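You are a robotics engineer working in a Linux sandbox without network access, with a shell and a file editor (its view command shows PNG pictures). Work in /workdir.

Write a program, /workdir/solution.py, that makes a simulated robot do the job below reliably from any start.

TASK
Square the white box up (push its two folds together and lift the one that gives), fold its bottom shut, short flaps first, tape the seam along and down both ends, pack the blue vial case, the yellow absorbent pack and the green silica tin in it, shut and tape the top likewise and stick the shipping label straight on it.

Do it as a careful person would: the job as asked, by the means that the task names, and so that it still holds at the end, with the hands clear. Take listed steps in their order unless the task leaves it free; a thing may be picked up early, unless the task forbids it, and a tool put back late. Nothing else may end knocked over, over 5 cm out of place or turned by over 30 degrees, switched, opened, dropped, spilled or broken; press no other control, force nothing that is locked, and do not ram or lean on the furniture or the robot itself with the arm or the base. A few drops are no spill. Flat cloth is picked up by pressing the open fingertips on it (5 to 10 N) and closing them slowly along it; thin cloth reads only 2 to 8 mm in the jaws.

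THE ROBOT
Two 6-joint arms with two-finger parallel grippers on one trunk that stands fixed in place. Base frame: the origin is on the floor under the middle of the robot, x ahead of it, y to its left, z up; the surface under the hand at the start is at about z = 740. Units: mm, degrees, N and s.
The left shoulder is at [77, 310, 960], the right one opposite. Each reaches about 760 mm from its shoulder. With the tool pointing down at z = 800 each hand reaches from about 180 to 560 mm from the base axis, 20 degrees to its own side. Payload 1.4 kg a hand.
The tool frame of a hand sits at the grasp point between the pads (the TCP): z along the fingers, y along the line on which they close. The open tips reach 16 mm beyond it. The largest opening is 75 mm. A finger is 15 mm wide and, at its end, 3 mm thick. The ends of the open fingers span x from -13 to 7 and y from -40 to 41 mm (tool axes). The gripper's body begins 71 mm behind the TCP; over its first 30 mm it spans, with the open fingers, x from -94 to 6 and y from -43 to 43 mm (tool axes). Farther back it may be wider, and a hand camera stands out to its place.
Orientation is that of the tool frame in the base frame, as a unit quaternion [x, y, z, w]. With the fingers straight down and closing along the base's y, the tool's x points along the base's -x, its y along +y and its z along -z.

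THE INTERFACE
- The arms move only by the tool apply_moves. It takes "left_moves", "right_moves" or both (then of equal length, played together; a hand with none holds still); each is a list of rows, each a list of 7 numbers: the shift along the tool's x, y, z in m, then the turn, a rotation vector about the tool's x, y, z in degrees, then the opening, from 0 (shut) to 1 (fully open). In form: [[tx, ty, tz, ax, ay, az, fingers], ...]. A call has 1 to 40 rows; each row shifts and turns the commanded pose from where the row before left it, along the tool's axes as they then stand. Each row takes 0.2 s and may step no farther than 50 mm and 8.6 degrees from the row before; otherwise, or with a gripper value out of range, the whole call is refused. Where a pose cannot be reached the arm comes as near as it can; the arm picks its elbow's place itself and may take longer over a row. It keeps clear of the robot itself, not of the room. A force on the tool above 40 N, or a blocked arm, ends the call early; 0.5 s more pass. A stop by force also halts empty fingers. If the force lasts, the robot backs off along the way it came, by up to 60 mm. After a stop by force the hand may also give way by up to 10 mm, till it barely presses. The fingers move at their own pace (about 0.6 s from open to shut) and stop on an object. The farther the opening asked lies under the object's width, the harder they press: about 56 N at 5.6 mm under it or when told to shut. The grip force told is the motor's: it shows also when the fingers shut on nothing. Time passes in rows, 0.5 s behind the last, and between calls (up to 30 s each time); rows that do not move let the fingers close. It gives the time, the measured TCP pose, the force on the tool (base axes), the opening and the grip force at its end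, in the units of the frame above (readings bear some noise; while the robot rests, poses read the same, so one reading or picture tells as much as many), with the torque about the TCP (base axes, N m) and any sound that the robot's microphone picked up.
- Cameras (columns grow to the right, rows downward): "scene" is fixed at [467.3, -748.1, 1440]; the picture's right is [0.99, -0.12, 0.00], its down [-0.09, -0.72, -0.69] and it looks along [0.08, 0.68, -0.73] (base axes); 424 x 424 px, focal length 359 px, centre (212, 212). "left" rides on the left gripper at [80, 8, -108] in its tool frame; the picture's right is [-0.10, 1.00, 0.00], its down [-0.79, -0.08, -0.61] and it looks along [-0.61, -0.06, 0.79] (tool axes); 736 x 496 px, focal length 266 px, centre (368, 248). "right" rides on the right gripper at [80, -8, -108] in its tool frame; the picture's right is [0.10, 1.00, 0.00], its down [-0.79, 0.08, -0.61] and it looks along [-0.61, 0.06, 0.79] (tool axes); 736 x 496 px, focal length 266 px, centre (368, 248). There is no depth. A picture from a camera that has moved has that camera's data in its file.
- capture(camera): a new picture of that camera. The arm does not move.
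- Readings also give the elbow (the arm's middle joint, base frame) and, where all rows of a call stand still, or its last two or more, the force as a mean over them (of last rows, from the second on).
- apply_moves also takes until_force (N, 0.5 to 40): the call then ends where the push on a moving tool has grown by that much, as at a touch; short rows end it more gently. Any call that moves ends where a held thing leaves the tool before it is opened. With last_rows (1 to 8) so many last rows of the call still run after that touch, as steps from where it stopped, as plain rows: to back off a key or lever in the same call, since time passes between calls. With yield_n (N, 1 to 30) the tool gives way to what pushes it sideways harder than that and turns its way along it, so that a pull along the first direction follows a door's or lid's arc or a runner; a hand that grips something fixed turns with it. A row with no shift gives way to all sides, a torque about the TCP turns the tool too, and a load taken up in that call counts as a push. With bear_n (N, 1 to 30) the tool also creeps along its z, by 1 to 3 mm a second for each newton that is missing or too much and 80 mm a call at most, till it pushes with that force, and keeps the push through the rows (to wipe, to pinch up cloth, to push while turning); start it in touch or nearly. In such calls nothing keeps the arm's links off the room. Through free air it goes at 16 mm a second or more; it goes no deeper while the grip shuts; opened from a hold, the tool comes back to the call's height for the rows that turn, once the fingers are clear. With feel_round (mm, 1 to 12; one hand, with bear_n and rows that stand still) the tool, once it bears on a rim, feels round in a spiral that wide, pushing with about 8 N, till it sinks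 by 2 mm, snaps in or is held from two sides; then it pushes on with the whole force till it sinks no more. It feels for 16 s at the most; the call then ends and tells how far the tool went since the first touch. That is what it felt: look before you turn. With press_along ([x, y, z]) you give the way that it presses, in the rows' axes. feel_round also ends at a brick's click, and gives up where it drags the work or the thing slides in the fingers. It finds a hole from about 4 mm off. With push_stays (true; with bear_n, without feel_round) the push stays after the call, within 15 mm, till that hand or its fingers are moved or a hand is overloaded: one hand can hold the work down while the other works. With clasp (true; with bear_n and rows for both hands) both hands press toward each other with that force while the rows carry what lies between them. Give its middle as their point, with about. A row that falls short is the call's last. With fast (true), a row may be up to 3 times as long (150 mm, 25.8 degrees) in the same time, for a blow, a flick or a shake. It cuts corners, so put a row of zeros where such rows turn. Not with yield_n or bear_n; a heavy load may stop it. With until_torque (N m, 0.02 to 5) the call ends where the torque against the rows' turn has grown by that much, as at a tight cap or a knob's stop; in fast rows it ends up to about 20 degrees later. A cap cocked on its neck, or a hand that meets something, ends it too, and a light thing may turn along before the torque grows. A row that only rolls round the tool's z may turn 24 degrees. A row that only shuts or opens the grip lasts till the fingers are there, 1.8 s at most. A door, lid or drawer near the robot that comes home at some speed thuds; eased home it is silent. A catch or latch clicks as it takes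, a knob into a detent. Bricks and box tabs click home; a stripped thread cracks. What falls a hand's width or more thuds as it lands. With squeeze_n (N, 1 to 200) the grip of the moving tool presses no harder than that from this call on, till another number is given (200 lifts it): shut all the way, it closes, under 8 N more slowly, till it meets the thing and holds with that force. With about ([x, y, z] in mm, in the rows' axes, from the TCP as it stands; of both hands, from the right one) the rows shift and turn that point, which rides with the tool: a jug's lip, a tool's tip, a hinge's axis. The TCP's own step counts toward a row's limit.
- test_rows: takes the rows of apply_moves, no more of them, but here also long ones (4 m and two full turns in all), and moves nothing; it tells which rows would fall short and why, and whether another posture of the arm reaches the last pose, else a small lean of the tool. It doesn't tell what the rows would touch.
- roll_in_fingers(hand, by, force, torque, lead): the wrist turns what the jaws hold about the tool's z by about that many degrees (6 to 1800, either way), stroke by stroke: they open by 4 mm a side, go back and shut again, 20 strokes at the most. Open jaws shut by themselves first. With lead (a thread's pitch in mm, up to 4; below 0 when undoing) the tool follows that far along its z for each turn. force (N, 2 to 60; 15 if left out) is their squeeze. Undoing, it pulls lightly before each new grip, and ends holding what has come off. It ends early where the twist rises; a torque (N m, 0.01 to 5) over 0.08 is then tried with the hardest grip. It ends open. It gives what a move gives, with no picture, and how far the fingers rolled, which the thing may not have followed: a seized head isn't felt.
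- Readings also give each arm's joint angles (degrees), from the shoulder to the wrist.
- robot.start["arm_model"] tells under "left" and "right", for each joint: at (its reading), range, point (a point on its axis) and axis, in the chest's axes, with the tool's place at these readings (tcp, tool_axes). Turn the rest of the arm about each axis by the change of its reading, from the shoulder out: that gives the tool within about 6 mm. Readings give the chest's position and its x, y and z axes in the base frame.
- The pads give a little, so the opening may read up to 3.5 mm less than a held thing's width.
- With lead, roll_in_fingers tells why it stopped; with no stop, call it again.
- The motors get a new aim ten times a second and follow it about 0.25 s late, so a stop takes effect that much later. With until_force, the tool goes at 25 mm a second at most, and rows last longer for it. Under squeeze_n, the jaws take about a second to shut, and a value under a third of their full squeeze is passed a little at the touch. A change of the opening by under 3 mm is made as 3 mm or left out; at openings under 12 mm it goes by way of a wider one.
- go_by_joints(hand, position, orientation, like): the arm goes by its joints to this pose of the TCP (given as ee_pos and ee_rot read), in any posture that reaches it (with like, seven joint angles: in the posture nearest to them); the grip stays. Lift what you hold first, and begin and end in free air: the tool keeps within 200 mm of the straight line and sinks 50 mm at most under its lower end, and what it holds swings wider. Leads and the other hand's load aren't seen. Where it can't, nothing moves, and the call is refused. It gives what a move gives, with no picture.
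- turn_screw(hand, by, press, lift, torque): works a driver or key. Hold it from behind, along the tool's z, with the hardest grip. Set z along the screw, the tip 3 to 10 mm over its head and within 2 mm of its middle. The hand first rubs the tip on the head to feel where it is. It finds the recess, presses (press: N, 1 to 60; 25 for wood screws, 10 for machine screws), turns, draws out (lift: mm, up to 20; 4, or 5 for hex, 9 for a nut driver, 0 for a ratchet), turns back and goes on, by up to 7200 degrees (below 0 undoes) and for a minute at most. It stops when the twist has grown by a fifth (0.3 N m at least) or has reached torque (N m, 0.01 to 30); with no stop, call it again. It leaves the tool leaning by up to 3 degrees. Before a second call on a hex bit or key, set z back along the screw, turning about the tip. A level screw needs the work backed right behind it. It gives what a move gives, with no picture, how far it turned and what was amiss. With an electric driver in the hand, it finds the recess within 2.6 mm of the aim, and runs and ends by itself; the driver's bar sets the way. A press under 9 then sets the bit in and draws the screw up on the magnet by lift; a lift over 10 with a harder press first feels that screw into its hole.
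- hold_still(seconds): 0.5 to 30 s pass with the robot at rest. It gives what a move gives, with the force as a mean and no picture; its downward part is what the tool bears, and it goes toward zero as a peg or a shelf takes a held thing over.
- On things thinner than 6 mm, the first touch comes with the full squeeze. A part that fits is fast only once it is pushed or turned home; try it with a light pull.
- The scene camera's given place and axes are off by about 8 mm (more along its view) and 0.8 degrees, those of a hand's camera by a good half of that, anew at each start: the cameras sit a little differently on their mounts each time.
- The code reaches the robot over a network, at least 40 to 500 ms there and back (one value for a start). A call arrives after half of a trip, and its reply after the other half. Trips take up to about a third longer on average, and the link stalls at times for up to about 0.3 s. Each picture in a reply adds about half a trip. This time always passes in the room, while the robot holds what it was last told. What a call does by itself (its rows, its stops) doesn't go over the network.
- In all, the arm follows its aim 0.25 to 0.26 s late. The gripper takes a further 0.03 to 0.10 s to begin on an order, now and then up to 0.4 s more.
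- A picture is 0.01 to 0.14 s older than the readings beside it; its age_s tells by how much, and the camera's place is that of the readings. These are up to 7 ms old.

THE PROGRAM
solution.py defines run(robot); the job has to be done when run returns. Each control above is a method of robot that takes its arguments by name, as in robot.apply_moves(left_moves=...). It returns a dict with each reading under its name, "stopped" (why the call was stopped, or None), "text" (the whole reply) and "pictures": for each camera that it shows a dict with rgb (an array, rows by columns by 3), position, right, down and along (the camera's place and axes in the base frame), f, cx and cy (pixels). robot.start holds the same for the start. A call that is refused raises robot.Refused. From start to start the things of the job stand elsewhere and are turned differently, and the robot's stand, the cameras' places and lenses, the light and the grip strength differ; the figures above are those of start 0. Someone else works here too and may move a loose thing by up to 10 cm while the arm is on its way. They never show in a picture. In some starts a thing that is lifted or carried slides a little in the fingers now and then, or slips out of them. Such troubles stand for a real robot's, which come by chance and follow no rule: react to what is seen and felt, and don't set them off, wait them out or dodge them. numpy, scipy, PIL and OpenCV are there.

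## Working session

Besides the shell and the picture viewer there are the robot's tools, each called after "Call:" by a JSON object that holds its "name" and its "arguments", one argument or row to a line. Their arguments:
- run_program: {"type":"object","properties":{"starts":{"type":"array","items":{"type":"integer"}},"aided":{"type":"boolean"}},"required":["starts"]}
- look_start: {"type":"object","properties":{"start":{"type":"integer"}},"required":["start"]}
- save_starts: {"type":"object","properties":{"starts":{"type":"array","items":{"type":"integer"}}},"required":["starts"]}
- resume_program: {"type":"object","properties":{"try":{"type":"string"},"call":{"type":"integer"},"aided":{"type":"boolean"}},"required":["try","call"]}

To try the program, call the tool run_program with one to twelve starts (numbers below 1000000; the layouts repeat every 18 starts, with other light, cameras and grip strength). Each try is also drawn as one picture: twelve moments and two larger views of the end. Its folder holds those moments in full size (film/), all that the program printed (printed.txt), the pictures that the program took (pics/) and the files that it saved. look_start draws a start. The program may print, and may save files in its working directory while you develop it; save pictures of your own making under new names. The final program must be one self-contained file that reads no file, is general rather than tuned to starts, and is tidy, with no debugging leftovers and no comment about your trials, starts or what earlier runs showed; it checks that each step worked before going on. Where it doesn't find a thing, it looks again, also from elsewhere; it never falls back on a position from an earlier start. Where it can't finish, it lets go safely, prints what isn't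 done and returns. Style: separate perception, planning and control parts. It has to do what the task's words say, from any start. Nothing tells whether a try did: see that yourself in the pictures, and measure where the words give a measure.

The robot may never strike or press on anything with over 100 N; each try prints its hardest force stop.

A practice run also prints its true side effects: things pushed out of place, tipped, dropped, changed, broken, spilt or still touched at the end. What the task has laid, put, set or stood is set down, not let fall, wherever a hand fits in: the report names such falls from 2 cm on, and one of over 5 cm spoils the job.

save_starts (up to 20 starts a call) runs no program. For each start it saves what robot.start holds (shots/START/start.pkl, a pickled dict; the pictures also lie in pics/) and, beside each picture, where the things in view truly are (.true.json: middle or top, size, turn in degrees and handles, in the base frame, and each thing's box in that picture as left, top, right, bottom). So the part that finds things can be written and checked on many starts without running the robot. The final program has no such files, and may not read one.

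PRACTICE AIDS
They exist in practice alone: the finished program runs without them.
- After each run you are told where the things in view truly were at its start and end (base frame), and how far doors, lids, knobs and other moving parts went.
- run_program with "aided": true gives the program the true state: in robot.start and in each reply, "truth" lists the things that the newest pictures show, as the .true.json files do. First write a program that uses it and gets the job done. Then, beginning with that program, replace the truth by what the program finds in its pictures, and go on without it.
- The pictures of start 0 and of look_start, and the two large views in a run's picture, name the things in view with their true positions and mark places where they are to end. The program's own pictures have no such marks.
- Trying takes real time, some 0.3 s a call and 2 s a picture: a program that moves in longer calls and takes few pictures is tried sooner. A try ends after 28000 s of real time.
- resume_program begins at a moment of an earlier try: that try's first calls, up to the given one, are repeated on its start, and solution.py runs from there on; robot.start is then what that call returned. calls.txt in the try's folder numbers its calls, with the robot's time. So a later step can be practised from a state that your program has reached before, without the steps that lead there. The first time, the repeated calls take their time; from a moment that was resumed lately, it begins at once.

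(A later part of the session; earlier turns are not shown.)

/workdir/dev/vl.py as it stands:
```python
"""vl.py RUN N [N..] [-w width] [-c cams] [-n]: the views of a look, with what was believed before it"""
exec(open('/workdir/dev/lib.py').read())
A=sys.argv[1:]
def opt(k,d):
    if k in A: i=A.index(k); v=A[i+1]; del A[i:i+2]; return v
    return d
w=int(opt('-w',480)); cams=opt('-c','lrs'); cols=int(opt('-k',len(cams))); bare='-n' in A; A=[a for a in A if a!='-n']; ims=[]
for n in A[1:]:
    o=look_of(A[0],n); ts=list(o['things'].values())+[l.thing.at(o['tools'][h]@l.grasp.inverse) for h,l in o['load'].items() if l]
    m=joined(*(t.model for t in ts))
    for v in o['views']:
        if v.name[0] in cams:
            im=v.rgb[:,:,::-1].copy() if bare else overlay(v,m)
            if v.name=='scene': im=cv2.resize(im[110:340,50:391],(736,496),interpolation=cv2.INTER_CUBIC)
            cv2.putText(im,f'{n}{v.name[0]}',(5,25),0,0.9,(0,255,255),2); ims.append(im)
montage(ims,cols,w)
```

```bash
cd /workdir && cat src/g_job.py
```

```text
# ======================================================================================
# The job
# ======================================================================================

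# Postures of the left arm from which its camera sees the table; the right arm mirrors them.
SURVEY = ((-29, -42, 145, 18, 24, -59), (-53, -42, 149, 23, -53, 20), (-25, 15, 95, 50, 0, -25),
          (14, 10, 95, 58, 0, 0), (16, 10, 104, 29, 63, 99), (-55, -15, 111, 70, -19, 95),
          (30, 30, 103, 62, 60, -81), (-10, -25, 125, 45, 10, 0))
LOOKOUTS = (SURVEY[7], SURVEY[0], SURVEY[1], SURVEY[3])
UNKNOWN_TABLE = [block((900, 0, 790), (1280, 2000, 100)), block((900, 0, 900), (520, 2000, 400))]


class Worker:
    """Looks, makes room, and picks things up and puts them down."""

    def __init__(self, robot):
        self.arms = Arms(robot)
        self.eyes = Eyes(robot, self.arms)
        self.bench = Bench()
        self.things = self.bench.things
        self.homes = {}
        self.movable = set(ITEM_SIZE)

    @property
    def free_hands(self):
        return [hand for hand in HANDS if not self.arms.load[hand]]

    def travel(self, **goals):
        self.arms.travel([*self.bench.blocks(), self.bench.table], **goals)

    def planner(self, *things):
        return Planner(self.bench, self.arms.offsets, *things)

    def survey(self):
        for hand in HANDS:
            self.arms.anchor(hand)
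        views, readings = [], []
        for posture in SURVEY:
            self.arms.travel(TRUNK + UNKNOWN_TABLE, **postured(posture, HANDS))
            views += self.eyes.look(*(CAMERAS if posture in LOOKOUTS[::2] else HANDS))
            readings += [self.arms.readings(hand) for hand in HANDS]
        self.eyes.calibrate(views, readings, self.bench)
        for name in (FLAT, *LOOSE):
            if name not in self.things:
                self.see(name)

    def lookouts(self):
        """Gives the views from where the hands are, and then those from one place after another."""
        yield self.eyes.look()
        for posture in LOOKOUTS:
            self.travel(**postured(posture, self.free_hands))
            yield self.eyes.look()

    def glance(self, name, views, *states):
        """Looks for a thing in some views, and tells whether it was found."""
        self.bench.review(views, name)
        return self.bench.find(name, views, states)

    def seek(self, name, *states):
        return any(self.glance(name, views, *states) for views in accumulate(self.lookouts()))

    def see(self, name, *states):
        if not self.seek(name, *states):
            if name in ITEM_SIZE:
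                self.things.pop(name, None)
            raise Trouble(f"the {name} is not to be seen")
        return self.things[name]

    def shown_as(self, colour, points):
        """The share of some points that are seen to have a colour."""
        for views in self.lookouts():
            share = share_coloured(points, colour, views, self.bench.blocks())
            if share is not None:
                return share
        raise Trouble("the work is not to be seen")

    def make_room(self, recipe, name, *also):
        """Moves what has to be moved for a recipe, and gives it with all its values settled."""
        content_with = AMPLE
        for _ in range(7):
            plan = self.planner(*(self.things[one] for one in (name, *also))).plan(recipe, self.movable, content_with)
            if plan.in_the_way:
                self.set_aside(plan.in_the_way[0], plan.script.sweep)
            elif plan.place:
                self.shift(name, plan.place)
                content_with = BEARABLE - 1
            else:
                return recipe.given(**plan.values)
            recipe = recipe.like(plan.values)
        raise Trouble(f"no room can be made to work on the {name}")

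    def prepare(self, recipe, *names):
        """Takes the hands to the first pose of a recipe, and gives it settled for the things as seen from there."""
        for _ in range(4):
            settled = self.make_room(recipe, *names)
            before = [self.things[name] for name in names]
            self.travel(**settled(*before)["ready"][0].aims)
            if not has_moved(before[-1], self.see(names[-1])):
                self.travel(**settled(*(self.things[name] for name in names))["ready"][0].aims)
                return settled
        raise Trouble(f"the {names[-1]} does not stay where it is")

    def script(self, recipe, *names):
        return self.prepare(recipe, *names)(*(self.things[name] for name in names))

    def shift(self, name, goal):
        script = self.script((dragging if name == FLAT else shifting).given(goal=goal), name)
        self.arms.follow(script["take"], 5)
        self.arms.follow(script["shift"], 7, 2)
        self.bench.put(self.things[name].at(goal))
        self.arms.follow(script["leave"])
        self.see(name)

    def pick_up(self, name, hand, script):
        thing = self.things[name]
        self.arms.follow(script["near"], 10)
        if self.bench.find(name, self.eyes.look(hand, "scene")) and has_moved(thing, self.things[name]):
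            raise Trouble(f"the {name} has been moved")
        self.arms.follow(script["take"], 10)
        self.arms.grip(thing.holding.squeeze, **{hand: 0.0})
        if not self.grips(hand, thing):
            raise Trouble(f"the {name} is not in the fingers")
        self.homes.setdefault(name, thing.place)
        self.arms.load[hand] = Load(thing, script.grasp)
        del self.things[name]
        self.arms.follow(script["lift"], 10)
        self.check_hold(hand)

    def grips(self, hand, thing):
        return abs(self.arms.width(hand) - thing.holding.width) < 7

    def check_hold(self, hand):
        thing = self.arms.load[hand].thing
        if not self.grips(hand, thing):
            raise Trouble(f"the {thing.name} has slipped from the fingers")

    def put_down(self, hand, place):
        """Sets what a hand carries down from just above a place, and lets go of it."""
        thing, grasp = self.arms.load[hand]
        self.arms.move(5, **{hand: place @ grasp})
        self.arms.load[hand] = None
        self.bench.put(thing.at(place))
        self.arms.grip(**{hand: thing.holding.opening})
        self.arms.move(12, **{hand: (place @ grasp).backed(75)})

    def move_thing(self, name, hand, recipe, *beside):
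        script = self.script(recipe, *beside, name)
        self.pick_up(name, hand, script)
        self.arms.follow(script["carry"], 20, 5)
        self.put_down(hand, script.result.place)
        self.see(name)

    def set_aside(self, name, sweep):
        """Moves an item out of the way of a sweep, or at least to where it can be gripped."""
        item, hand = self.things[name], nearer_hand(self.things[name])
        self.movable.discard(name)
        try:
            self.move_thing(name, hand, setting_aside.given(hand=hand, spot=self.planner(item).free_spot(hand, sweep)))
        except NoRoom:
            script = self.script(drawing_in.given(hand=nearer_hand(self.things[name])), name)
            self.bench.put(script.result)
            self.arms.follow(script["draw"], 5)
            self.see(name)
        finally:
            self.movable.add(name)

    def put_back(self, hand):
        """Sets what a hand carries down where it was taken from."""
        thing, grasp = self.arms.load[hand]
        self.travel(**{**REST, hand: (thing.place @ grasp).raised(60)})
        self.check_hold(hand)
        self.put_down(hand, thing.place)

    def let_go(self):
        """Frees both hands after a mishap and takes them to rest."""
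        self.arms.relax(*HANDS)
        for hand in HANDS:
            if self.arms.load[hand] and not self.grips(hand, self.arms.load[hand].thing):
                self.arms.load[hand] = None
        for hand in self.free_hands:
            with suppress(Trouble):
                self.arms.withdraw(hand)
        for hand in HANDS:
            if self.arms.load[hand] and self.arms.load[hand].thing.name != LABEL:
                self.put_back(hand)
        self.travel(**REST)


def postured(posture, hands):
    return {hand: Aim(tool_at(hand, mirrored(hand, posture)), 1.0) for hand in hands}


def has_moved(before, after, by=16, turned_by=8):
    distance, angle = before.place.apart(after.place)
    return distance > by or before.on_side != after.on_side or not before.is_round and angle > turned_by


def nearer_hand(thing):
    return "left" if thing.place.p[1] > 0 else "right"


ATTEMPTS = 5


class Job(Worker):
    """The steps of the task. Each can be taken up again from the state in which a mishap has left it."""

    def __init__(self, robot):
        super().__init__(robot)
        self.packed = {}

    def steps(self):
        return [("find the things", self.survey),
                ("square the box up", self.square_up),
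                ("stand the box on end", self.stand_up),
                ("fold the bottom's short flaps in", self.fold_short),
                ("shut and tape the bottom", self.shut_and_tape),
                ("turn the box over", self.turn_over),
                *((f"pack the {name}", partial(self.pack, name)) for name in STOWAGE),
                ("fold the top's short flaps in", self.fold_short),
                ("shut and tape the top", self.shut_and_tape),
                ("put the tape gun back", self.return_gun),
                ("stick the label on", self.stick_label)]

    def persist(self, step):
        for attempt in range(ATTEMPTS):
            try:
                if attempt and self.things:
                    self.recover()
                return step()
            except Trouble as trouble:
                print(f"A try failed, as {trouble}.")
        raise Trouble(f"{ATTEMPTS} tries in a row failed")

    def recover(self):
        """Frees the hands and finds out how the box stands and where things that were lost now are."""
        self.let_go()
        if FLAT in self.things and not self.seek(FLAT):
            self.bench.put(Carton(BOX, self.things.pop(FLAT).place @ lying(30), tip=90.0, lean=60.0))
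        if BOX in self.things:
            self.see(BOX, *self.box.upsets)
        if GUN not in self.things:
            self.see(GUN)
        for name in set(ITEM_SIZE) - set(self.things) - set(self.packed):
            if self.seek(name) and BOX in self.things:
                if self.box.surrounds(self.things[name]):
                    self.packed[name] = self.things.pop(name)

    @property
    def box(self):
        return self.things[BOX]

    def change_box(self, **changes):
        self.bench.put(replace(self.box, **changes))

    def tip_of(self, hand):
        return self.arms.tool(hand) @ self.arms.aim[hand].at

    def lift_fold(self):
        """Brings the fold of the flat box half way up, and gives the script by which that goes on."""
        recipe = self.prepare(opening.given(height=UPPER_LAYER), FLAT)
        flat, height, wanted = self.things[FLAT], UPPER_LAYER + 2, UPPER_LAYER
        self.arms.follow(recipe(flat)["sound"], 4)
        table = self.tip_of("right")[2]
        for _ in range(14):
            script = recipe(flat, height=height)
            self.arms.follow(script["take"], 4)
            reached, span = self.tip_of("right")[2] - table, self.tip_of("left") - self.tip_of("right")
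            if self.arms.pushing("right") @ unit(span) < 5:
                self.arms.move(8, left=script["take"][0].aims["left"], right=script["ready"][0].aims["right"])
                height, wanted = height - 3, wanted - 0.7
                continue
            if -1.3 < reached - wanted < 0.8:
                self.arms.follow(script["lift"], 5)
                if np.linalg.norm(self.tip_of("left") - self.tip_of("right")) < np.linalg.norm(span) - 9:
                    self.things.pop(FLAT)
                    return script
                self.arms.follow(script["lift"][-2:2:-1] + script["take"][-1:], 5)
                wanted += 1.0
            self.arms.follow(script["take"][-2::-1], 5)
            height += wanted - reached
        raise Trouble("the fold does not give")

    def square_up(self):
        if FLAT in self.things:
            script = self.lift_fold()
        elif self.box.lean > 30:
            script = self.script(opening.given(height=-6).here(), BOX)
            self.arms.follow(script["sound"][:1] + script["take"] + script.get("lift", []), 4)
        else:
            return
        self.bench.put(script.result)
        self.arms.follow(script["raise"] + script["clear"], 5)
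        self.travel(left=REST["left"])
        self.arms.follow(script["over"], 6)
        if self.see(BOX, *self.box.upsets[2:]).lean > 30:
            raise Trouble("the box has sprung back too far")

    def stand_up(self):
        self.square_up()
        if self.box.tip == 0:
            return
        script = self.script(standing_up, BOX)
        self.arms.follow(script["take"], 8)
        self.arms.grip(25, left=0.0, right=0.0)
        self.arms.follow(script["turn"], 8, 2.5)
        self.arms.follow(script["rest"], 3)
        self.arms.grip(3, left=0.0, right=0.0)
        self.arms.follow(script["swing"], 3)
        before = self.box
        self.bench.put(script.result)
        self.arms.grip(left=0.5, right=0.5)
        self.arms.follow(script["leave"], 10)
        if self.see(BOX, before).tip != 0:
            raise Trouble("the box has not stood up")

    def lay_down(self):
        script, before = self.script(laying_down, BOX), self.box
        self.arms.follow(script["take"], 4)
        self.arms.follow(script["turn"], 6)
        self.bench.put(script.result)
        self.arms.follow(script["leave"], 4)
        if self.see(BOX, before).tip != 90:
            raise Trouble("the box has not lain down")

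    def turn_over(self):
        if not self.box.bottom_shut:
            self.change_box(tip=180.0, lean=0.0, flaps=UPRIGHT, bottom_shut=True)
        if self.box.tip == 180:
            self.lay_down()
        self.stand_up()

    def bend(self, recipe, hand, flap):
        script = self.script(recipe.given(hand=hand, flap=flap), BOX)
        self.bench.put(script.result)
        self.arms.follow(script["take"], 10)
        self.arms.follow(script["bend"], 6, 4, squeeze=25)
        self.arms.follow(script["leave"], 12)

    def push_flaps(self, recipe):
        script = self.script(recipe, BOX)
        self.bench.put(script.result)
        self.arms.follow(script["fold"], 6, 4)
        self.arms.follow(script["leave"], 10, 4)
        return self.see(BOX).flaps

    def fold_short(self):
        self.make_room(folding_short, BOX)
        for hand, flap in zip(HANDS, SHORT_FLAPS):
            if self.box.flaps[flap] < 10:
                self.bend(bending_short, hand, flap)
        if min(self.push_flaps(folding_short)[:2]) < 70:
            raise Trouble("a short flap has sprung back too far")
        self.bench.put(self.box.folded(90, *SHORT_FLAPS))

    def fold_long(self):
        for flap in LONG_FLAPS:
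            if self.box.flaps[flap] < 20:
                self.bend(bending_long, "left", flap)
        if min(self.push_flaps(folding_long)[2:]) < 36:
            raise Trouble("a long flap has sprung back too far")

    def shut_and_tape(self):
        if GUN not in self.homes:
            self.move_thing(GUN, "right", parking_gun)
        self.make_room(taping.given(grasp=WORKING_GRASP), BOX, GUN)
        if min(self.box.flaps[2:]) < 36:
            self.fold_long()
            self.make_room(taping.given(grasp=WORKING_GRASP), BOX, GUN)
        self.take_gun()
        self.tape()
        self.put_back("right")
        self.see(GUN)
        box = self.see(BOX).frame
        if self.shown_as("orange", box @ SEAM) < 0.8 or self.shown_as("orange", box @ TAIL) < 0.3:
            self.bench.put(self.box.expected(65, *LONG_FLAPS))
            raise Trouble("the tape does not cover the seam")

    def take_gun(self):
        try:
            script = self.script(taking_gun, GUN)
        except NoRoom:
            self.move_thing(GUN, "right", parking_gun)
            script = self.script(taking_gun, GUN)
        self.pick_up(GUN, "right", script)

    def check_box(self, views):
        before = self.box
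        if not self.bench.find(BOX, views) or has_moved(before, self.box):
            raise Trouble("the box has been moved")

    def true_grasp(self):
        """The grasp of the gun, corrected across the seam by how the left hand's camera sees its tape."""
        grasp = self.arms.load["right"].grasp
        if slide_in_jaws(self.arms.tool("right") @ grasp.inverse @ Frame(HUB), *self.eyes.look("right")) > 11:
            raise Trouble("the tape gun has slid in the fingers")
        view = self.eyes.look("left", hiding=["left"])
        self.check_box(view + self.eyes.look("scene"))
        held = self.arms.aim["right"].tool @ grasp.inverse
        off = fit_across(LOOSE_TAPE.at(held), held.R[:, 2], view, self.box.model.blocks)
        if off is None:
            raise Trouble("the tape is not to be seen in the gun")
        return grasp.shifted(-off * UP)

    def tape(self):
        gun, grasp = self.arms.load["right"]
        plan = self.planner(self.box, gun).plan(taping.given(grasp=grasp).here())
        self.travel(**plan.script["ready"][0].aims)
        self.check_hold("right")
        recipe = taping.given(grasp=self.true_grasp()).like(plan.values).here()
        script = self.planner(self.box, gun).plan(recipe).script
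        self.change_box(in_doubt=LONG_FLAPS)
        for name, poses in script.items():
            if name == "swap":
                self.arms.travel(self.bench.blocks(BOX) + poses[0].worked.blocks, left=poses[0].aims["left"])
            else:
                self.arms.follow(poses, 8 if name in ("ready", "let go", "brace", "leave") else 4)
            if name == "wall" and "rip" not in self.arms.heard:
                raise Trouble("the tape has not taken hold on the end wall")
        self.change_box(flaps=SHUT, in_doubt=())

    def return_gun(self):
        home = self.things[GUN].at(self.homes[GUN])
        if has_moved(home, self.things[GUN]):
            self.move_thing(GUN, "right", returning_gun.given(home=home.place), BOX)
        if has_moved(home, self.things[GUN], 30, 15):
            raise Trouble("the tape gun is not back in its place")

    def prepare_packing(self, name):
        """An item that cannot be gripped in a way that suits the box is first laid elsewhere."""
        base = self.packed[CASE].size[2] if name == TIN else 0
        for _ in range(3):
            try:
                return self.prepare(packing.given(hand=nearer_hand(self.things[name]), base=base), BOX, name)
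            except NoRoom:
                self.set_aside(name, bulk(self.box.model))
        raise NoRoom(f"there is no room to pack the {name}")

    def carry_in(self, name):
        recipe = self.prepare_packing(name)
        item, hand = self.things[name], recipe.values["hand"]
        script = recipe(self.box, item)
        self.pick_up(name, hand, script)
        self.travel(**{hand: script["above"][0].aims[hand]._replace(grip=0.0)})
        self.check_hold(hand)
        self.check_box(self.eyes.look())
        script = recipe(self.box, item)
        way_in = [pose.aims[hand]._replace(grip=0.0) for pose in script["above"] + script["lower"]]
        self.arms.move(10, **{hand: way_in[:-1]})
        self.arms.move(5, **{hand: way_in[-1]})
        self.arms.load[hand], self.packed[name] = None, item
        self.arms.grip(**{hand: script["leave"][0].aims[hand].grip})
        self.arms.follow(script["leave"], 12)

    def pack(self, name):
        if name in self.things:
            self.carry_in(name)
        view = self.eyes.look(self.prepare(peering, BOX).values["hand"])
        if (share_coloured(self.box.frame @ INSIDE, MODELS[name].colours[0], view, ()) or 0) < 0.02:
            self.packed.pop(name, None)
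            raise Trouble(f"the {name} is not to be seen in the box")
        self.packed.setdefault(name, Item(name, self.box.place))

    def peel_label(self):
        recipe = self.make_room(peeling, FEEDER)
        self.make_room(labelling.given(grasp=recipe(self.things[FEEDER]).grasp), BOX)
        script = self.script(peeling.like(recipe.values).given(flipped=recipe.values["flipped"]), FEEDER)
        feeder = self.things[FEEDER].place
        self.arms.follow(script["take"], 5)
        self.arms.grip(left=0.0)
        if self.arms.width("left") > 1.5:
            raise Trouble("the fingers have caught the feeder's edge")
        self.arms.follow(script["peel"], 5)
        if (share_coloured(feeder @ LABEL_BED, "pale", self.eyes.look("left"), ()) or 0) > 0.35:
            raise Trouble("the label has not come off the feeder")
        self.bench.put(Thing(BARE_FEEDER, self.things.pop(FEEDER).place))
        self.arms.load["left"] = Load(Thing(LABEL, feeder), script.grasp)

    def lay_label(self):
        script = self.script(labelling.given(grasp=self.arms.load["left"].grasp).here(), BOX)
        self.arms.load["left"] = None
        self.arms.follow(script["lay"], 4)
        self.arms.follow(script["press"], 6)
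        self.arms.follow(script["let go"], 4)
        self.travel(**script["away"][0].aims)
        self.arms.follow(script["dab"], 14)
        self.travel(**REST)

    def stick_label(self):
        if FEEDER in self.things:
            self.peel_label()
        if self.arms.load["left"]:
            self.lay_label()
        box = self.see(BOX).frame
        if all(self.shown_as("orange", box @ (UNDER_LABEL * vec(1, half, 1))) > 0.15 for half in (-1, 1)):
            raise Trouble("the label is not where it should be on the box")


def run(robot):
    job = Job(robot)
    steps = job.steps()
    try:
        while steps:
            job.persist(steps[0][1])
            steps.pop(0)
    except Exception as failure:
        print(f"Giving up, as {failure}. Not done: " + "; ".join(what for what, _ in steps) + ".")
        for tidy in (job.let_go, job.return_gun) if job.homes.get(GUN) else (job.let_go,):
            with suppress(Exception):
                tidy()
    else:
        print("The box is packed, taped and labelled.")
```

```bash
cd /workdir && sed -n '/^def bending_short/,/^def taking_gun/p' src/e_planning3.py; grep -n "^def \|^[A-Z_]* = \|^@" src/e_planning3.py
```

```text
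6:END_WALL = HALF_LENGTH + HALF_CARD
9:def resting(hand, outward=0.0):
13:REST = {hand: resting(hand) for hand in HANDS}
16:def touch(frame, point, R, into, force=0.0, grip=0.0, down=0.0):
23:def both(aim_of):
27:def way(start, goal, bow):
32:@recipe(tilt=(0, 14, 40), apart=(60, 110, 150), near=(-40, 10, 60), bow=(-60, 0, 60))
33:def dragging(flat, goal, tilt, apart, near, bow):
54:@recipe(left_toward=(-110, -50, -10), left_tilt=(20, 45, 70), right_toward=(10, 55, 120), right_tilt=(20, 42, 70),
57:def shifting(carton, goal, left_toward, left_tilt, right_toward, right_tilt, left_roll, right_roll,
85:def lying(angle):
90:@recipe(station=((450, 500, 560), (-260, -100, 100), (-25, 0, 25)),
92:def opening(box, height, left_toward, left_tilt, right_lean, right_forward):
135:@recipe(station=((470, 510, 570), (-170, -20, 130), (65, 90, 115)),
138:def standing_up(carton, x, y, yaw, pitch, last, lift, up, deep):
171:FOLDING_STATION = ((380, 425, 470), (-170, -10, 130), (62, 90, 118))
172:TAPING_STATION = ((460, 497, 535), (-215, -178, -140), (130, 138, 146))
173:TAPE_END = 54.0
175:KEPT = 0.42
177:TOWARD = (-1, 1, 1, -1)
180:def bending(carton, hand, flap, angle, along, pitch, deep, flipped, outward=0.0):
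208:def on_flap(carton, flap, R, along, angle, force=0, out=HALF_CARD, radius=57):
214:@recipe(station=FOLDING_STATION, forward=(2, 8, 16), near=(-25, -8, 20))
215:def folding_short(carton, forward, near):
235:@recipe(right_along=(-40, -15, 40), right_slant=(-0.1, 0.3, 0.9), right_tilt=(15, 30, 50),
237:def folding_long(carton, right_along, right_slant, right_tilt, left_along, left_slant, left_tilt):
257:@recipe(station=TAPING_STATION, hold_along=(50, 68, 85), hold_tilt=(22, 32, 38), brace_along=(-30, 45, 62),
259:def taping(carton, gun, grasp, hold_along, hold_tilt, brace_along, brace_toward, brace_tilt, brace_grip, flip):
304:@recipe(station=((385, 440, 490), (-170, -10, 130), (62, 90, 118)),
306:def laying_down(carton, x, y, yaw, cant, roll, up):
328:def grasp_of(point, tilt, flipped=False, turn=0.0):
334:WORKING_GRASP = grasp_of((-85.5, HANDLE[1], 21), 15, flipped=True)
337:def carrying_grasp(tilt):
341:def add_taking(script, thing, hand, grasp, lift, *beside):
350:def moving(thing, hand, grasp, goal, lift, *beside):
361:def item_grasp(item, tilt, ahead, flipped, end, spin):
367:@recipe(tilt=(0, 15, 55), spin=(-100, 0, 100), turn=(-90, 0, 90), lift=(12, 20, 120), end=[0, 180], flipped=[False, True])
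368:def setting_aside(item, hand, spot, tilt, spin, turn, lift, end, flipped):
373:@recipe(toward=(-70, 0, 70), tilt=(10, 25, 38), roll=(-100, 0, 100), heading=(-70, 0, 70), distance=(60, 100, 130))
374:def drawing_in(item, hand, toward, tilt, roll, heading, distance):
392:@recipe(x=(400, 520, 640), y=(-560, -420, -250), yaw=(30, 62, 100), lift=(15, 25, 60), tilt=(5, 20, 50))
393:def parking_gun(gun, x, y, yaw, lift, tilt):
400:@recipe(station=((400, 480, 560), (-170, -40, 130), (85, 120, 150)), lift=(20, 40, 60), tilt=(5, 20, 50))
401:def returning_gun(carton, gun, home, lift, tilt):
405:@recipe()
406:def taking_gun(gun):
412:FLOOR = HALF_CARD - SHORT_HINGE
417:STOWAGE = {CASE: -38, PACK: 38, TIN: -38}
420:@recipe(station=((360, 420, 480), (-170, 0, 150), (55, 90, 125)),
423:def packing(carton, item, hand, base, tilt, ahead, along, cant, spin, end, flipped):
445:@recipe(spin=(-50, 0, 50), nod=(-18, 0, 18), pan=(-24, 0, 24), height=(285, 305, 335), hand=list(HANDS))
446:def peering(carton, spin, nod, pan, height, hand):
454:PINCHING_TIP = vec(-3, 0, 16)
457:def pitched(grasp, pitch):
462:@recipe(swing=(-45, 0, 45), aside=(-15, 0, 15), pitch=(0, 14, 40), flipped=[False, True])
463:def peeling(feeder, swing, aside, pitch, flipped):
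476:@recipe(station=((420, 490, 560), (-230, -130, 40), (85, 128, 160)), pitch=(20, 23, 34),
478:def labelling(carton, grasp, pitch, press_toward, press_tilt, press_roll, half):
```

```bash
cd /workdir && cat src/c_models.py | sed -n '1,289p'
```

```text
class Model(namedtuple("Model", "edges tangents skin colours blocks")):
    """What a thing looks like: points on its edges and on its coloured skin, and its bulk."""

    def at(self, frame):
        return Model(frame @ self.edges, self.tangents @ frame.R.T, frame @ self.skin, self.colours,
                     [Block(frame @ b.frame, b.half) for b in self.blocks])


def joined(*models):
    arrays = [np.concatenate(group) for group in list(zip(*models))[:4]]
    return Model(*arrays, [b for model in models for b in model.blocks])


def spread(half, spacing):
    count = max(1, round(2 * half / spacing))
    return ((np.arange(count) + 0.5) / count * 2 - 1) * half


def cuboid(size, colour, centre=ZERO, spacing=12.0):
    """A cuboid, or a plate if one side of it is nought."""
    half = np.asarray(size, float) / 2
    edges, tangents, skin = [], [], []
    for k in range(3):
        i, j = (k + 1) % 3, (k + 2) % 3
        if half[k]:
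            for a, b in set(product((-half[i], half[i]), (-half[j], half[j]))):
                along = spread(half[k], spacing)[:, None] * EYE[k]
                edges += list(along + a * EYE[i] + b * EYE[j])
                tangents += [EYE[k]] * len(along)
        if half[i] and half[j]:
            grid = product({-half[k], half[k]}, spread(half[i], spacing * 1.5), spread(half[j], spacing * 1.5))
            skin += [c * EYE[k] + a * EYE[i] + b * EYE[j] for c, a, b in grid]
    model = Model(np.array(edges), np.array(tangents), np.array(skin), np.full(len(skin), colour),
                  [block(ZERO, size)])
    return model.at(Frame(centre))


def drum(radius, height, colour, centre=ZERO, hollow=0.0):
    """An upright cylinder, or a disc if it has no height."""
    angles = np.linspace(0, 360, int(radius * 0.8), endpoint=False)
    ring = np.column_stack([cos(angles), sin(angles), 0 * angles])
    top, rims = UP * height / 2, {-height / 2, height / 2}
    skin = np.vstack([ring * (radius - 5) + top, ring * (hollow + 5) + top, ring * radius])
    side = radius * 2 * cos(45)
    model = Model(np.vstack([ring * radius + UP * z for z in rims]), np.vstack([np.cross(UP, ring)] * len(rims)),
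                  skin, np.full(len(skin), colour),
                  [block(ZERO, (side, side, height), rot_z(a)) for a in (0, 30, 60)])
    return model.at(Frame(centre))


def outline(corners, spacing=10.0):
    """Edges alone, from pairs of corners."""
    runs = [line(a, b, spacing) for a, b in corners]
    tangents = [np.tile(unit(run[-1] - run[0]), (len(run), 1)) for run in runs]
    return Model(np.vstack(runs), np.vstack(tangents), np.zeros((0, 3)), np.array([], str), [])


def skin_of(model):
    return model._replace(edges=model.edges[:0], tangents=model.tangents[:0])


def fingers_model():
    """The outline of the open fingers as their own camera sees it, in the tool's axes."""
    edges = vec(((3.3, 3.6, 16), (7.7, 6.2, -16)), ((7.7, 6.7, -18), (7.7, 17.6, -43)),
                ((-11.3, 1.2, 16), (-31.3, 0.5, -17)), ((3.7, 1.4, 18), (-8.3, 1.2, 18)))
    edges = edges + vec(0, FULL_OPENING / 2, 0)
    return outline([*edges, *(edges * vec(1, -1, 1))], 3)


# --- things that lie on the table; their frames are on it -----------------------------

CASE, PACK, TIN = "blue vial case", "yellow absorbent pack", "green silica tin"
GUN, FEEDER, LEAFLET, FLAT, BOX = "tape gun", "label feeder", "leaflet", "flat box", "box"
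ITEM_SIZE = {CASE: vec(85, 50, 38), PACK: vec(90, 52, 30), TIN: vec(48, 48, 36)}
LABEL, BARE_FEEDER = "shipping label", "empty feeder"
LOOSE = (*ITEM_SIZE, GUN, FEEDER)
LABEL_SIZE, LABEL_PLACE, LABEL_PINCH = vec(114, 76, 0), vec(-25.7, 0, 75.5), 17.0
LABEL_BED = vec(*product(range(-40, 21, 6), range(-28, 29, 7), [LABEL_PLACE[2]]))
ROLLER, ROLLER_RADIUS, HANDLE = vec(104.5, -59.5, 29), 12.0, vec(-125, -27.5, 29)
HUB, HUB_RADIUS = vec(0, 0, 54), 37.5

# How each thing is held: its width in the fingers, how far they open for it, the squeeze, and its weight.
Holding = namedtuple("Holding", "width opening squeeze weight")
HOLDING = {CASE: Holding(50, 1.0, 15, 1), PACK: Holding(51, 1.0, 10, 0.5), TIN: Holding(48, 1.0, 15, 0.5),
           GUN: Holding(21, 0.7, 200, 4), LABEL: Holding(0, 0.45, 200, 0)}


def flat_box_model():
    """Its x lies along the folds, and the fold that gives is at y = -185."""
    corners = []
    for side in (-1, 1):
        corners += [((126.8 * side, -178, 13), (126.8 * side, 28, 13)),
                    ((123 * side, 43, 12.7), (123 * side, 178, 7.8)),
                    ((58 * side, -183.5, 13), (120 * side, -183.5, 13)),
                    ((56 * side, 182.7, 7.8), (118 * side, 182.7, 7.8))]
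    return joined(outline(corners), skin_of(cuboid((246, 366, 0), "white", (0, 0, 7), 14)))


def gun_model():
    """The gun lies on its side, with its x from the handle toward the roller."""
    return joined(cuboid((129, 22, 28), "red", HANDLE, 9), drum(ROLLER_RADIUS, 48, "dark", ROLLER),
                  drum(54, 48, "orange", (0, 0, 30), hollow=38), drum(HUB_RADIUS, 0, "red", HUB))


# The tape on its way from the roll to the roller.
LOOSE_TAPE = cuboid((106, 0, 48), "orange", spacing=5).at(Frame((52, -63, 29), rot_z(-9.5)))
FEEDER_BODY = cuboid((107, 118, 73), "dark", (4.7, 0, 36.5))
MODELS = {
    CASE: cuboid(ITEM_SIZE[CASE], "blue", (0, 0, 19), 7),
    PACK: cuboid(ITEM_SIZE[PACK], "yellow", (0, 0, 15), 7),
    TIN: drum(24, 36, "green", (0, 0, 18)),
    GUN: gun_model(),
    FEEDER: joined(FEEDER_BODY, cuboid(LABEL_SIZE, "white", LABEL_PLACE, 6)),
    BARE_FEEDER: FEEDER_BODY,
    LABEL: cuboid(LABEL_SIZE + 25 * UP, "white", -12 * UP),     # with the room into which it droops
    LEAFLET: cuboid((297, 420, 0), "grey", spacing=20).at(placing((-148.5, 0, 0), ZERO, rot_y(-63))),
    FLAT: flat_box_model(),
}


@dataclass(frozen=True)
class Thing:
    name: str
    place: Frame
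    is_round, on_side, other_ways_up = False, False, ()

    @property
    def form(self):
        return MODELS[self.name]

    @property
    def holding(self):
        return HOLDING[self.name]

    @cached_property
    def model(self):
        return self.form.at(self.place)

    def at(self, place):
        return replace(self, place=place)


@dataclass(frozen=True)
class Item(Thing):
    """One of the things to be packed. After a fall it may lie on its side."""
    on_side: bool = False

    @property
    def size(self):
        return ITEM_SIZE[self.name][[0, 2, 1] if self.on_side else [0, 1, 2]]

    @property
    def form(self):
        if not self.on_side:
            return MODELS[self.name]
        length, width, height = self.size / 2
        form = MODELS[self.name].at(placing(UP * width, UP * height, rot_x(90)))
        flanks = outline([((x, -width, height), (x, width, height)) for x in (-length, length)], 5)
        return joined(form, flanks) if self.name == TIN else form

    @property
    def other_ways_up(self):
        return [replace(self, on_side=not self.on_side)]

    @property
    def holding(self):
        return HOLDING[self.name]._replace(width=self.size[1])

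    @property
    def is_round(self):
        return self.name == TIN and not self.on_side


def thing_at(name, place):
    return (Item if name in ITEM_SIZE else Thing)(name, place)


# --- the box, once it is open ---------------------------------------------------------

HALF_LENGTH, HALF_WIDTH, FLAP, HALF_CARD = 112.0, 77.0, 75.0, 2.0
SHORT_HINGE, LONG_HINGE, LID = 47.0, 51.0, 53.0
# The flaps of one end, and the walls that they hang on, are numbered left, right, near, far.
SHORT_FLAPS, LONG_FLAPS = (0, 1), (2, 3)
HINGE_HEIGHT = (SHORT_HINGE, SHORT_HINGE, LONG_HINGE, LONG_HINGE)
HALF_HINGE = (HALF_WIDTH, HALF_WIDTH, HALF_LENGTH, HALF_LENGTH)
# Points that the tape must cover, on both sides of the seam and down the end at which it is cut.
SEAM = vec(*product(range(-100, 101, 20), (-8, 8), [LID + 1]))
TAIL = vec(*product([HALF_LENGTH + 3], (-8, 0, 8), (LID - 16, LID - 24, LID - 32)))
# Points inside the open box, and points on the tape that the label hides.
INSIDE = vec(*product(range(-100, 101, 5), range(-70, 71, 5), [0]))
UNDER_LABEL = vec(*product(range(-45, 46, 5), (4, 12), [LID + 1]))
UPRIGHT, SHUT = (0.0, 0.0, 0.0, 0.0), (90.0, 90.0, 90.0, 90.0)


def card(width, height, centre=ZERO):
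    """An upright plate whose colour counts only on its outside, toward y."""
    plate = cuboid((width, 0, height), "grey", centre)
    return plate._replace(skin=plate.skin + vec(0, 3.1, 0))


WALL_PLATES = [card(2 * half, 2 * height) for half, height in zip(HALF_HINGE, HINGE_HEIGHT)]
FLAP_PLATES = [card(2 * half - 8, FLAP, UP * FLAP / 2) for half in HALF_HINGE]


def walls(lean):
    """The frames in the middle of the walls, each with its y outward."""
    across = vec(sin(lean), cos(lean), 0) * HALF_WIDTH
    return (Frame((HALF_LENGTH, 0, 0), rot_z(-90 - lean)), Frame((-HALF_LENGTH, 0, 0), rot_z(90 - lean)),
            Frame(across), Frame(-across, rot_z(180)))


@lru_cache(maxsize=256)
def carton_form(lean, flaps, bottom_shut):
    parts = []
    for k, wall in enumerate(walls(lean)):
        parts += [WALL_PLATES[k].at(wall), FLAP_PLATES[k].at(wall @ Frame(UP * HINGE_HEIGHT[k], rot_x(flaps[k]))),
                  FLAP_PLATES[k].at(wall @ Frame(-UP * HINGE_HEIGHT[k], rot_x(180 - 90 * bottom_shut)))]
    return joined(*parts)


@dataclass(frozen=True)
class Carton(Thing):
    """The box. Its x runs along its length to the left and its z to the end that is worked on.

    place: the frame on the table under its middle, with x along the box
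    tip: 0 with that end up, 90 with it toward the robot, 180 with it down
    lean: how far the walls are out of square
    flaps: how far that end's left, right, near and far flaps are folded in
    in_doubt: the flaps that have been worked on since they were last seen
    """
    tip: float = 0.0
    lean: float = 0.0
    flaps: tuple = UPRIGHT
    bottom_shut: bool = False
    in_doubt: tuple = ()

    @property
    def depth(self):
        """How far the end that points down lies from the middle."""
        return LID if self.bottom_shut and self.tip < 90 else LONG_HINGE + FLAP

    @cached_property
    def attitude(self):
        half_width = HALF_CARD + HALF_WIDTH * cos(self.lean)
        return Frame(UP * (half_width * abs(sin(self.tip)) + self.depth * abs(cos(self.tip))), rot_x(-self.tip))

    @property
    def frame(self):
        return self.place @ self.attitude

    @property
    def top(self):
        """The frame in the middle of the shut flaps of a standing box."""
        return self.frame @ Frame(UP * LID)

    def hinge(self, flap, angle):
        """The frame on the hinge of a flap that is folded in by an angle, with z along the flap and y outward."""
        return self.frame @ walls(self.lean)[flap] @ Frame(UP * HINGE_HEIGHT[flap], rot_x(angle))

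    def folded(self, angle, *flaps):
        return replace(self, flaps=tuple(float(angle) if k in flaps else old for k, old in enumerate(self.flaps)))

    def expected(self, angle, *flaps):
        return replace(self.folded(angle, *flaps), in_doubt=flaps)

    def surrounds(self, thing):
        return bool(np.all(np.abs(self.place.inverse @ thing.place.p)[:2] < (HALF_LENGTH, HALF_WIDTH)))

    @property
    def upsets(self):
        """The states in which a mishap may leave the box."""
        states = ((0, 0), (90, 0), *(((180, 0),) if self.bottom_shut else ((90, 40), (90, 75))))
        return [replace(self, tip=tip, lean=lean) for tip, lean in states if self.flaps == UPRIGHT]

    def without(self, *flaps):
        """The model with no bulk where these flaps are."""
        return self.model._replace(blocks=[b for k, b in enumerate(self.model.blocks) if k % 3 != 1 or k // 3 not in flaps])

    @property
    def form(self):
        return carton_form(self.lean, self.flaps, self.bottom_shut).at(self.attitude)

    @property
    def solid(self):
        """The model with the room between the walls filled."""
        inside = 2 * vec(HALF_LENGTH - HALF_WIDTH * abs(sin(self.lean)), HALF_WIDTH * cos(self.lean), SHORT_HINGE)
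        return self.model._replace(blocks=[*self.model.blocks, Block(self.frame, inside / 2)])
```

```bash
cd /workdir && export OMP_NUM_THREADS=1; grep -n "^18[0-9] \|^17[0-9] " runs/097_start16/moves.txt | cut -c1-260; python dev/vl.py 097_start16 183 189 -w 480 -c lrs
```

```text
84:170 bend 34r | l at [405 -156 960] off [-1. -0.4 -2.5] 0d ask [0 0 0] push [-2 4 2] F [1 -1 -2] w 37.8
85:171 bend 6r | l at [367 -101 983] off [1.5 -0.9 -1.4] 0d ask [0 0 0] push [-5 8 5] F [2 -3 0] w 37.8
86:172 prepare 6r | l at [444 -19 988] off [-1. -0.8 -2.5] 0d ask [0 0 0] push [-4 4 2] F [0 0 -2] w 44.8 | r at [331 -294 984] off [0.1 1.1 1.4] 0d ask [0 0 0] push [2 0 -3] F [0 0 0] w 75.1
87:176 prepare 1r | l at [444 -17 988] off [-0.5 -1.5 -2.3] 0d ask [0 0 0] push [-6 6 4] F [2 -2 0] w 44.8 | r at [331 -294 984] off [0.1 1.1 1.4] 0d ask [0 0 0] push [2 0 -3] F [1 0 0] w 75.1
88:177 bend 7r | l at [493 -61 966] off [-2.1 -0. -4.2] 1d ask [0 0 0] push [-1 2 2] F [-3 2 0] w 44.8
89:178 bend 34r | l at [475 -80 958] off [1.7 0.6 -0.7] 0d ask [0 0 0] push [-6 3 2] F [1 0 0] w 38.1
90:179 bend 6r | l at [418 -45 977] off [2. -1.1 -1.2] 0d ask [0 0 0] push [-12 6 5] F [3 -2 -1] w 38.1
91:180 prepare 33r | r at [448 -233 1019] off [0.6 -1.6 1.5] 1d ask [0 0 0] push [0 2 -3] F [-2 0 -1] w 0.0 | l at [532 -100 1025] off [1.6 0.3 0.1] 1d ask [0 0 0] push [-1 0 0] F [-3 2 1] w 0.3
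92:184 prepare 1r | r at [447 -237 1019] off [1.4 -1. 0.6] 1d ask [0 0 0] push [0 1 -1] F [-4 2 -2] w 0.0 | l at [531 -104 1025] off [1.2 0.3 -0.6] 1d ask [0 0 0] push [0 0 0] F [-6 4 -3] w 0.3
93:185 push_flaps 27r | l at [494 -143 903] off [20.3 9.2 9.2] 5d ask [2 2 -12] push [1 -4 -16] F [-4 10 21] w 0.0 | r at [488 -195 903] off [-13.1 -10.3 6.7] 4d ask [-2 -2 -12] push [2 6 -28] F [-3 -5 29] w 0.0
94:186 push_flaps 15r | l at [526 -107 1024] off [2.1 0.3 -0. ] 1d ask [0 0 0] push [-1 1 0] F [-7 3 -3] w 0.3 | r at [456 -230 1024] off [1. -0.2 -0.9] 1d ask [0 0 0] push [0 0 1] F [0 0 -2] w 0.0
```

View /workdir/v/a.png

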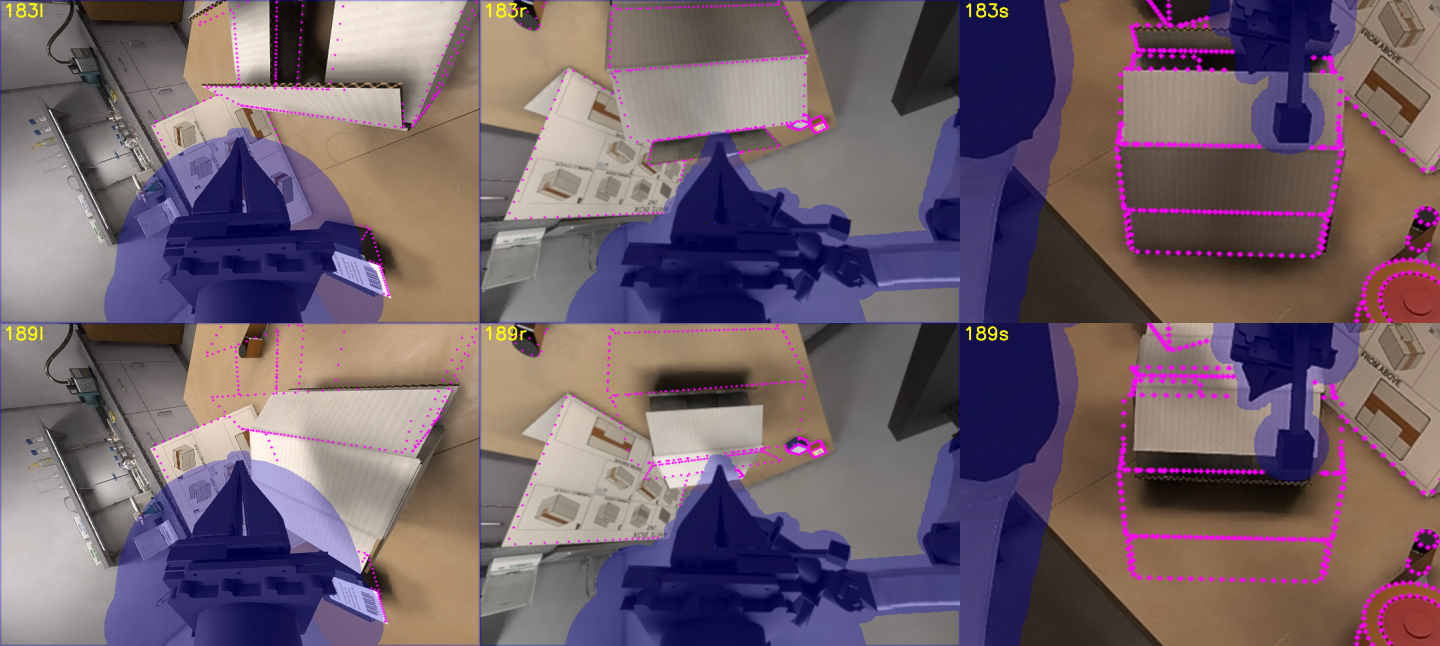

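```bash
cd /workdir && sed -n '1,30p;171,327p' src/e_planning3.py
```

```text
# --- the recipes ----------------------------------------------------------------------

X, Y = EYE[0], EYE[1]
END_WALL = HALF_LENGTH + HALF_CARD


def resting(hand, outward=0.0):
    return Aim(tool_at(hand, mirrored(hand, (outward - 10, -25, 125, 45, 10, 0))), 1.0)


REST = {hand: resting(hand) for hand in HANDS}


def touch(frame, point, R, into, force=0.0, grip=0.0, down=0.0):
    """The fingertips at a point of a frame, leading with the corner that meets the surface first."""
    x, y, _ = np.tanh(4 * into @ R)
    at = vec(9 * x - 3, 3 * y * (grip == 0), 16)
    return Aim(frame @ placing(at, vec(*point), R), grip, frame.R @ into * force - UP * down, at)


def both(aim_of):
    return {hand: aim_of(hand, SIDE[hand]) for hand in HANDS}


def way(start, goal, bow):
    """Places from a start to a goal, on a line that may bow toward the robot or away."""
    return [start.toward(goal, share).shifted(X * bow * sin(180 * share)) for share in (0.25, 0.5, 0.75, 1)]

FOLDING_STATION = ((380, 425, 470), (-170, -10, 130), (62, 90, 118))
TAPING_STATION = ((460, 497, 535), (-215, -178, -140), (130, 138, 146))
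TAPE_END = 54.0
# A flap that has been folded by some angle springs back to about this share of it.
KEPT = 0.42
# The way along each flap's hinge to the robot, for a short flap, or to the left, for a long one.
TOWARD = (-1, 1, 1, -1)


def bending(carton, hand, flap, angle, along, pitch, deep, flipped, outward=0.0):
    """A hand pinches a flap and turns it about its hinge. Pushed instead, the light box would slide or shear."""
    toward = TOWARD[flap]
    pointing = vec(-toward * sin(pitch), 0, -cos(pitch))
    grasp = Frame((toward * along, 0, FLAP - deep), axes(pointing, (1 - 2 * flipped) * toward * np.cross(pointing, Y)))
    script, start, end = Script(), carton.flaps[flap], KEPT * angle

    def add(name, angle, grip, back=0, **other):
        box = carton.folded(angle, flap)
        script.add(name, box.model if back else box.without(flap), False,
                   **{hand: Aim((box.hinge(flap, angle) @ grasp).backed(back), grip)}, **other)

    add("ready", start, 0.6, 70, **{OTHER[hand]: resting(OTHER[hand], outward)})
    add("take", start, 0.6)
    for step in (*np.linspace(start, angle, 5), (angle + end) / 2, end):
        add("bend", step, 0.0)
    add("bend", end, 0.5)
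    add("leave", end, 0.5, 70)
    script.result = carton.expected(end, flap)
    return script


bending_short = recipe(FOLDING_STATION, angle=(36, 42, 50), along=(-45, -10, 25), pitch=(22, 40, 55), deep=(16, 20, 26),
                       flipped=[False])(bending)
bending_long = recipe(angle=(72, 82, 84), along=(78, 88, 92), pitch=(30, 55, 75), deep=(16, 20, 28),
                      outward=(0, 25, 50), flipped=[False, True])(bending)


def on_flap(carton, flap, R, along, angle, force=0, out=HALF_CARD, radius=57):
    """A fingertip on the outside of a flap, with the tool's axes given in those of the box."""
    hinge = replace(carton, lean=0.0).hinge(flap, angle)
    return touch(hinge, (TOWARD[flap] * along, out, radius), hinge.R.T @ carton.frame.R @ R, -Y, force)


@recipe(station=FOLDING_STATION, forward=(2, 8, 16), near=(-25, -8, 20))
def folding_short(carton, forward, near):
    """Each short flap, already bent, is pushed deep into the box, so that it springs back to about level."""
    def add(name, hands, angle, tilt=32, **how):
        script.add(name, carton.without(*SHORT_FLAPS), **{hand: on_flap(
            carton, HANDS.index(hand), axes((-SIDE[hand] * tan(tilt), -tan(forward), -1), SIDE[hand] * X),
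            near, angle, **how) for hand in hands})

    script = Script()
    add("ready", HANDS, 0, out=28, radius=105)
    add("fold", HANDS, 0, out=15)
    for angle, force in ((20, 0), (45, 3), (70, 4), (100, 4), (130, 4)):
        add("fold", HANDS, angle, force=force)
    for hand, (angle, tilt) in product(HANDS, ((145, 20), (160, 8), (170, 7), (160, 8), (145, 20), (130, 35))):
        add("fold", [hand], angle, tilt, force=2)
    for angle, radius in ((100, 57), (60, 57), (30, 110)):
        add("leave", HANDS, angle, radius=radius)
    script.result = carton.expected(85, *SHORT_FLAPS)
    return script


@recipe(right_along=(-40, -15, 40), right_slant=(-0.1, 0.3, 0.9), right_tilt=(15, 30, 50),
        left_along=(-10, 15, 50), left_slant=(0, 0.15, 0.6), left_tilt=(35, 52, 68))
def folding_long(carton, right_along, right_slant, right_tilt, left_along, left_slant, left_tilt):
    """Both long flaps, already bent, are pushed a little past level."""
    right, left = (right_slant, -sin(right_tilt), -cos(right_tilt)), (-sin(left_tilt), left_slant, -cos(left_tilt))

    def add(name, angle, **how):
        script.add(name, carton.folded(max(angle, 35), *LONG_FLAPS).without(*SHORT_FLAPS),
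                   right=on_flap(carton, 2, axes(right, Y), right_along, angle, **how),
                   left=on_flap(carton, 3, axes(left, Y), left_along, angle, **how))

    script = Script()
    add("ready", 15, out=20, radius=105)
    for angle, force in ((15, 0), (35, 0), (55, 4), (75, 8), (90, 10), (106, 12)):
        add("fold", angle, force=force)
    for angle, force in ((80, 4), (45, 0)):
        add("leave", angle, force=force)
    add("leave", 15, out=20, radius=105)
    script.result = carton.expected(46, *LONG_FLAPS)
    return script


@recipe(station=TAPING_STATION, hold_along=(50, 68, 85), hold_tilt=(22, 32, 38), brace_along=(-30, 45, 62),
        brace_toward=(100, 130, 150), brace_tilt=(35, 62, 76), brace_grip=(0.6, 0.8, 1), flip=[0, 180])
def taping(carton, gun, grasp, hold_along, hold_tilt, brace_along, brace_toward, brace_tilt, brace_grip, flip):
    """The left hand holds the flaps shut, then steadies the box; the right one rolls the tape on."""
    script, top, box = Script(), carton.top, replace(carton, flaps=SHUT).solid
    wall = END_WALL + ROLLER_RADIUS

    def roll(name, along, height, lean, push=ZERO, **left):
        R = axes(Y, (-sin(lean), 0, -cos(lean)))
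        place = top @ placing(ROLLER, vec(along, 0, height), R)
        aim = Aim(place @ grasp, 0.0, top.R @ push, grasp.inverse @ ROLLER)
        script.add(name, box, carried=gun.at(place).model, right=aim, **left)

    def hold(height, force=0, back=0):
        return touch(top, (hold_along + back, 0, height), axes((-sin(hold_tilt), 0, -cos(hold_tilt)), X), -UP, force, 1.0)

    def brace(height, force=0):
        across = -66 + brace_grip * FULL_OPENING / 2 * abs(cos(brace_toward))
        return touch(top, (brace_along, across, height), leaning(brace_toward, brace_tilt, brace_toward + flip),
                     -UP, force, brace_grip)

    # The arm is so soft at the roller that it is led clear past each corner before it presses the other way.
    on_top, pause = ROLLER_RADIUS, -25
    roll("ready", -wall - 40, -25, -2, left=hold(95, back=20))
    for height, force in ((45, 0), (0, 12), (0, 26)):
        script.add("hold", box, left=hold(height, force))
    for along, height, force in ((-wall - 15, -TAPE_END, 0), (-wall, -TAPE_END, 0), (-wall, -TAPE_END, 5), (-wall, -14, 5)):
        roll("wall", along, height, -10, X * force)
    roll("wall", -wall, on_top + 10, -3, 3 * X)
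    roll("wall", 8 - END_WALL, on_top + 10, -3)
    roll("start", 8 - END_WALL, on_top, -3, -6 * UP)
    roll("start", pause, on_top, 0, -6 * UP)
    for name, aim in (("let go", hold(0)), ("let go", hold(35)), ("swap", brace(35)),
                      ("brace", brace(0)), ("brace", brace(0, 28))):
        roll(name, pause, on_top, 0, -6 * UP, left=aim)
    for along, lean, force in ((40, 20, 6), (80, 35, 6), (END_WALL - 6, 50, 5), (END_WALL + 6, 55, 2), (wall + 8, 60, 0)):
        roll("finish", along, on_top, lean, -force * UP)
    roll("finish", wall + 8, -8, 60)
    for height in (-8, 6 - TAPE_END):
        roll("finish", wall, height, 60, -5 * X)
    roll("cut", wall, -TAPE_END, 30, -4 * X)
    roll("leave", wall + 20, -TAPE_END, 30)
    roll("leave", wall + 20, 45, 30, left=brace(0))
    script.add("leave", box, left=brace(35))
    return script


@recipe(station=((385, 440, 490), (-170, -10, 130), (62, 90, 118)),
        x=(365, 480, 540), y=(-170, -10, 130), yaw=(65, 90, 115), cant=(8, 12, 15), roll=(12, 25, 42), up=(30, 42, 48))
def laying_down(carton, x, y, yaw, cant, roll, up):
    """The open fingertips clasp the end walls and turn the open end from below toward the robot."""
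    fin = vec(0, -cos(roll), -sin(roll))

    def clasp(box, gap, force=0):
        return both(lambda hand, side: touch(
            box.frame, (side * (END_WALL + gap), -up, 0),
            axes(-side * X * cos(cant) - fin * sin(cant), -fin), -side * X, force, 1.0))

    script, lying = Script(), replace(carton, place=level(x, y, yaw), tip=90.0)
    script.add("ready", carton.solid, **clasp(carton, 25))
    for force in (0, 15):
        script.add("take", carton.solid, **clasp(carton, 0, force))
    for share in np.linspace(0, 1, 7):
        box = replace(carton, place=carton.place.toward(lying.place, share).raised(14), tip=180 - 90 * share)
        script.add("turn", box.solid, **clasp(box, 0, 15))
    for gap, force in ((0, 15), (0, 0), (25, 0)):
        script.add("leave", lying.solid, **clasp(lying, gap, force))
    script.result = lying
    return script.then(standing_up(lying, x=420, y=y))
```

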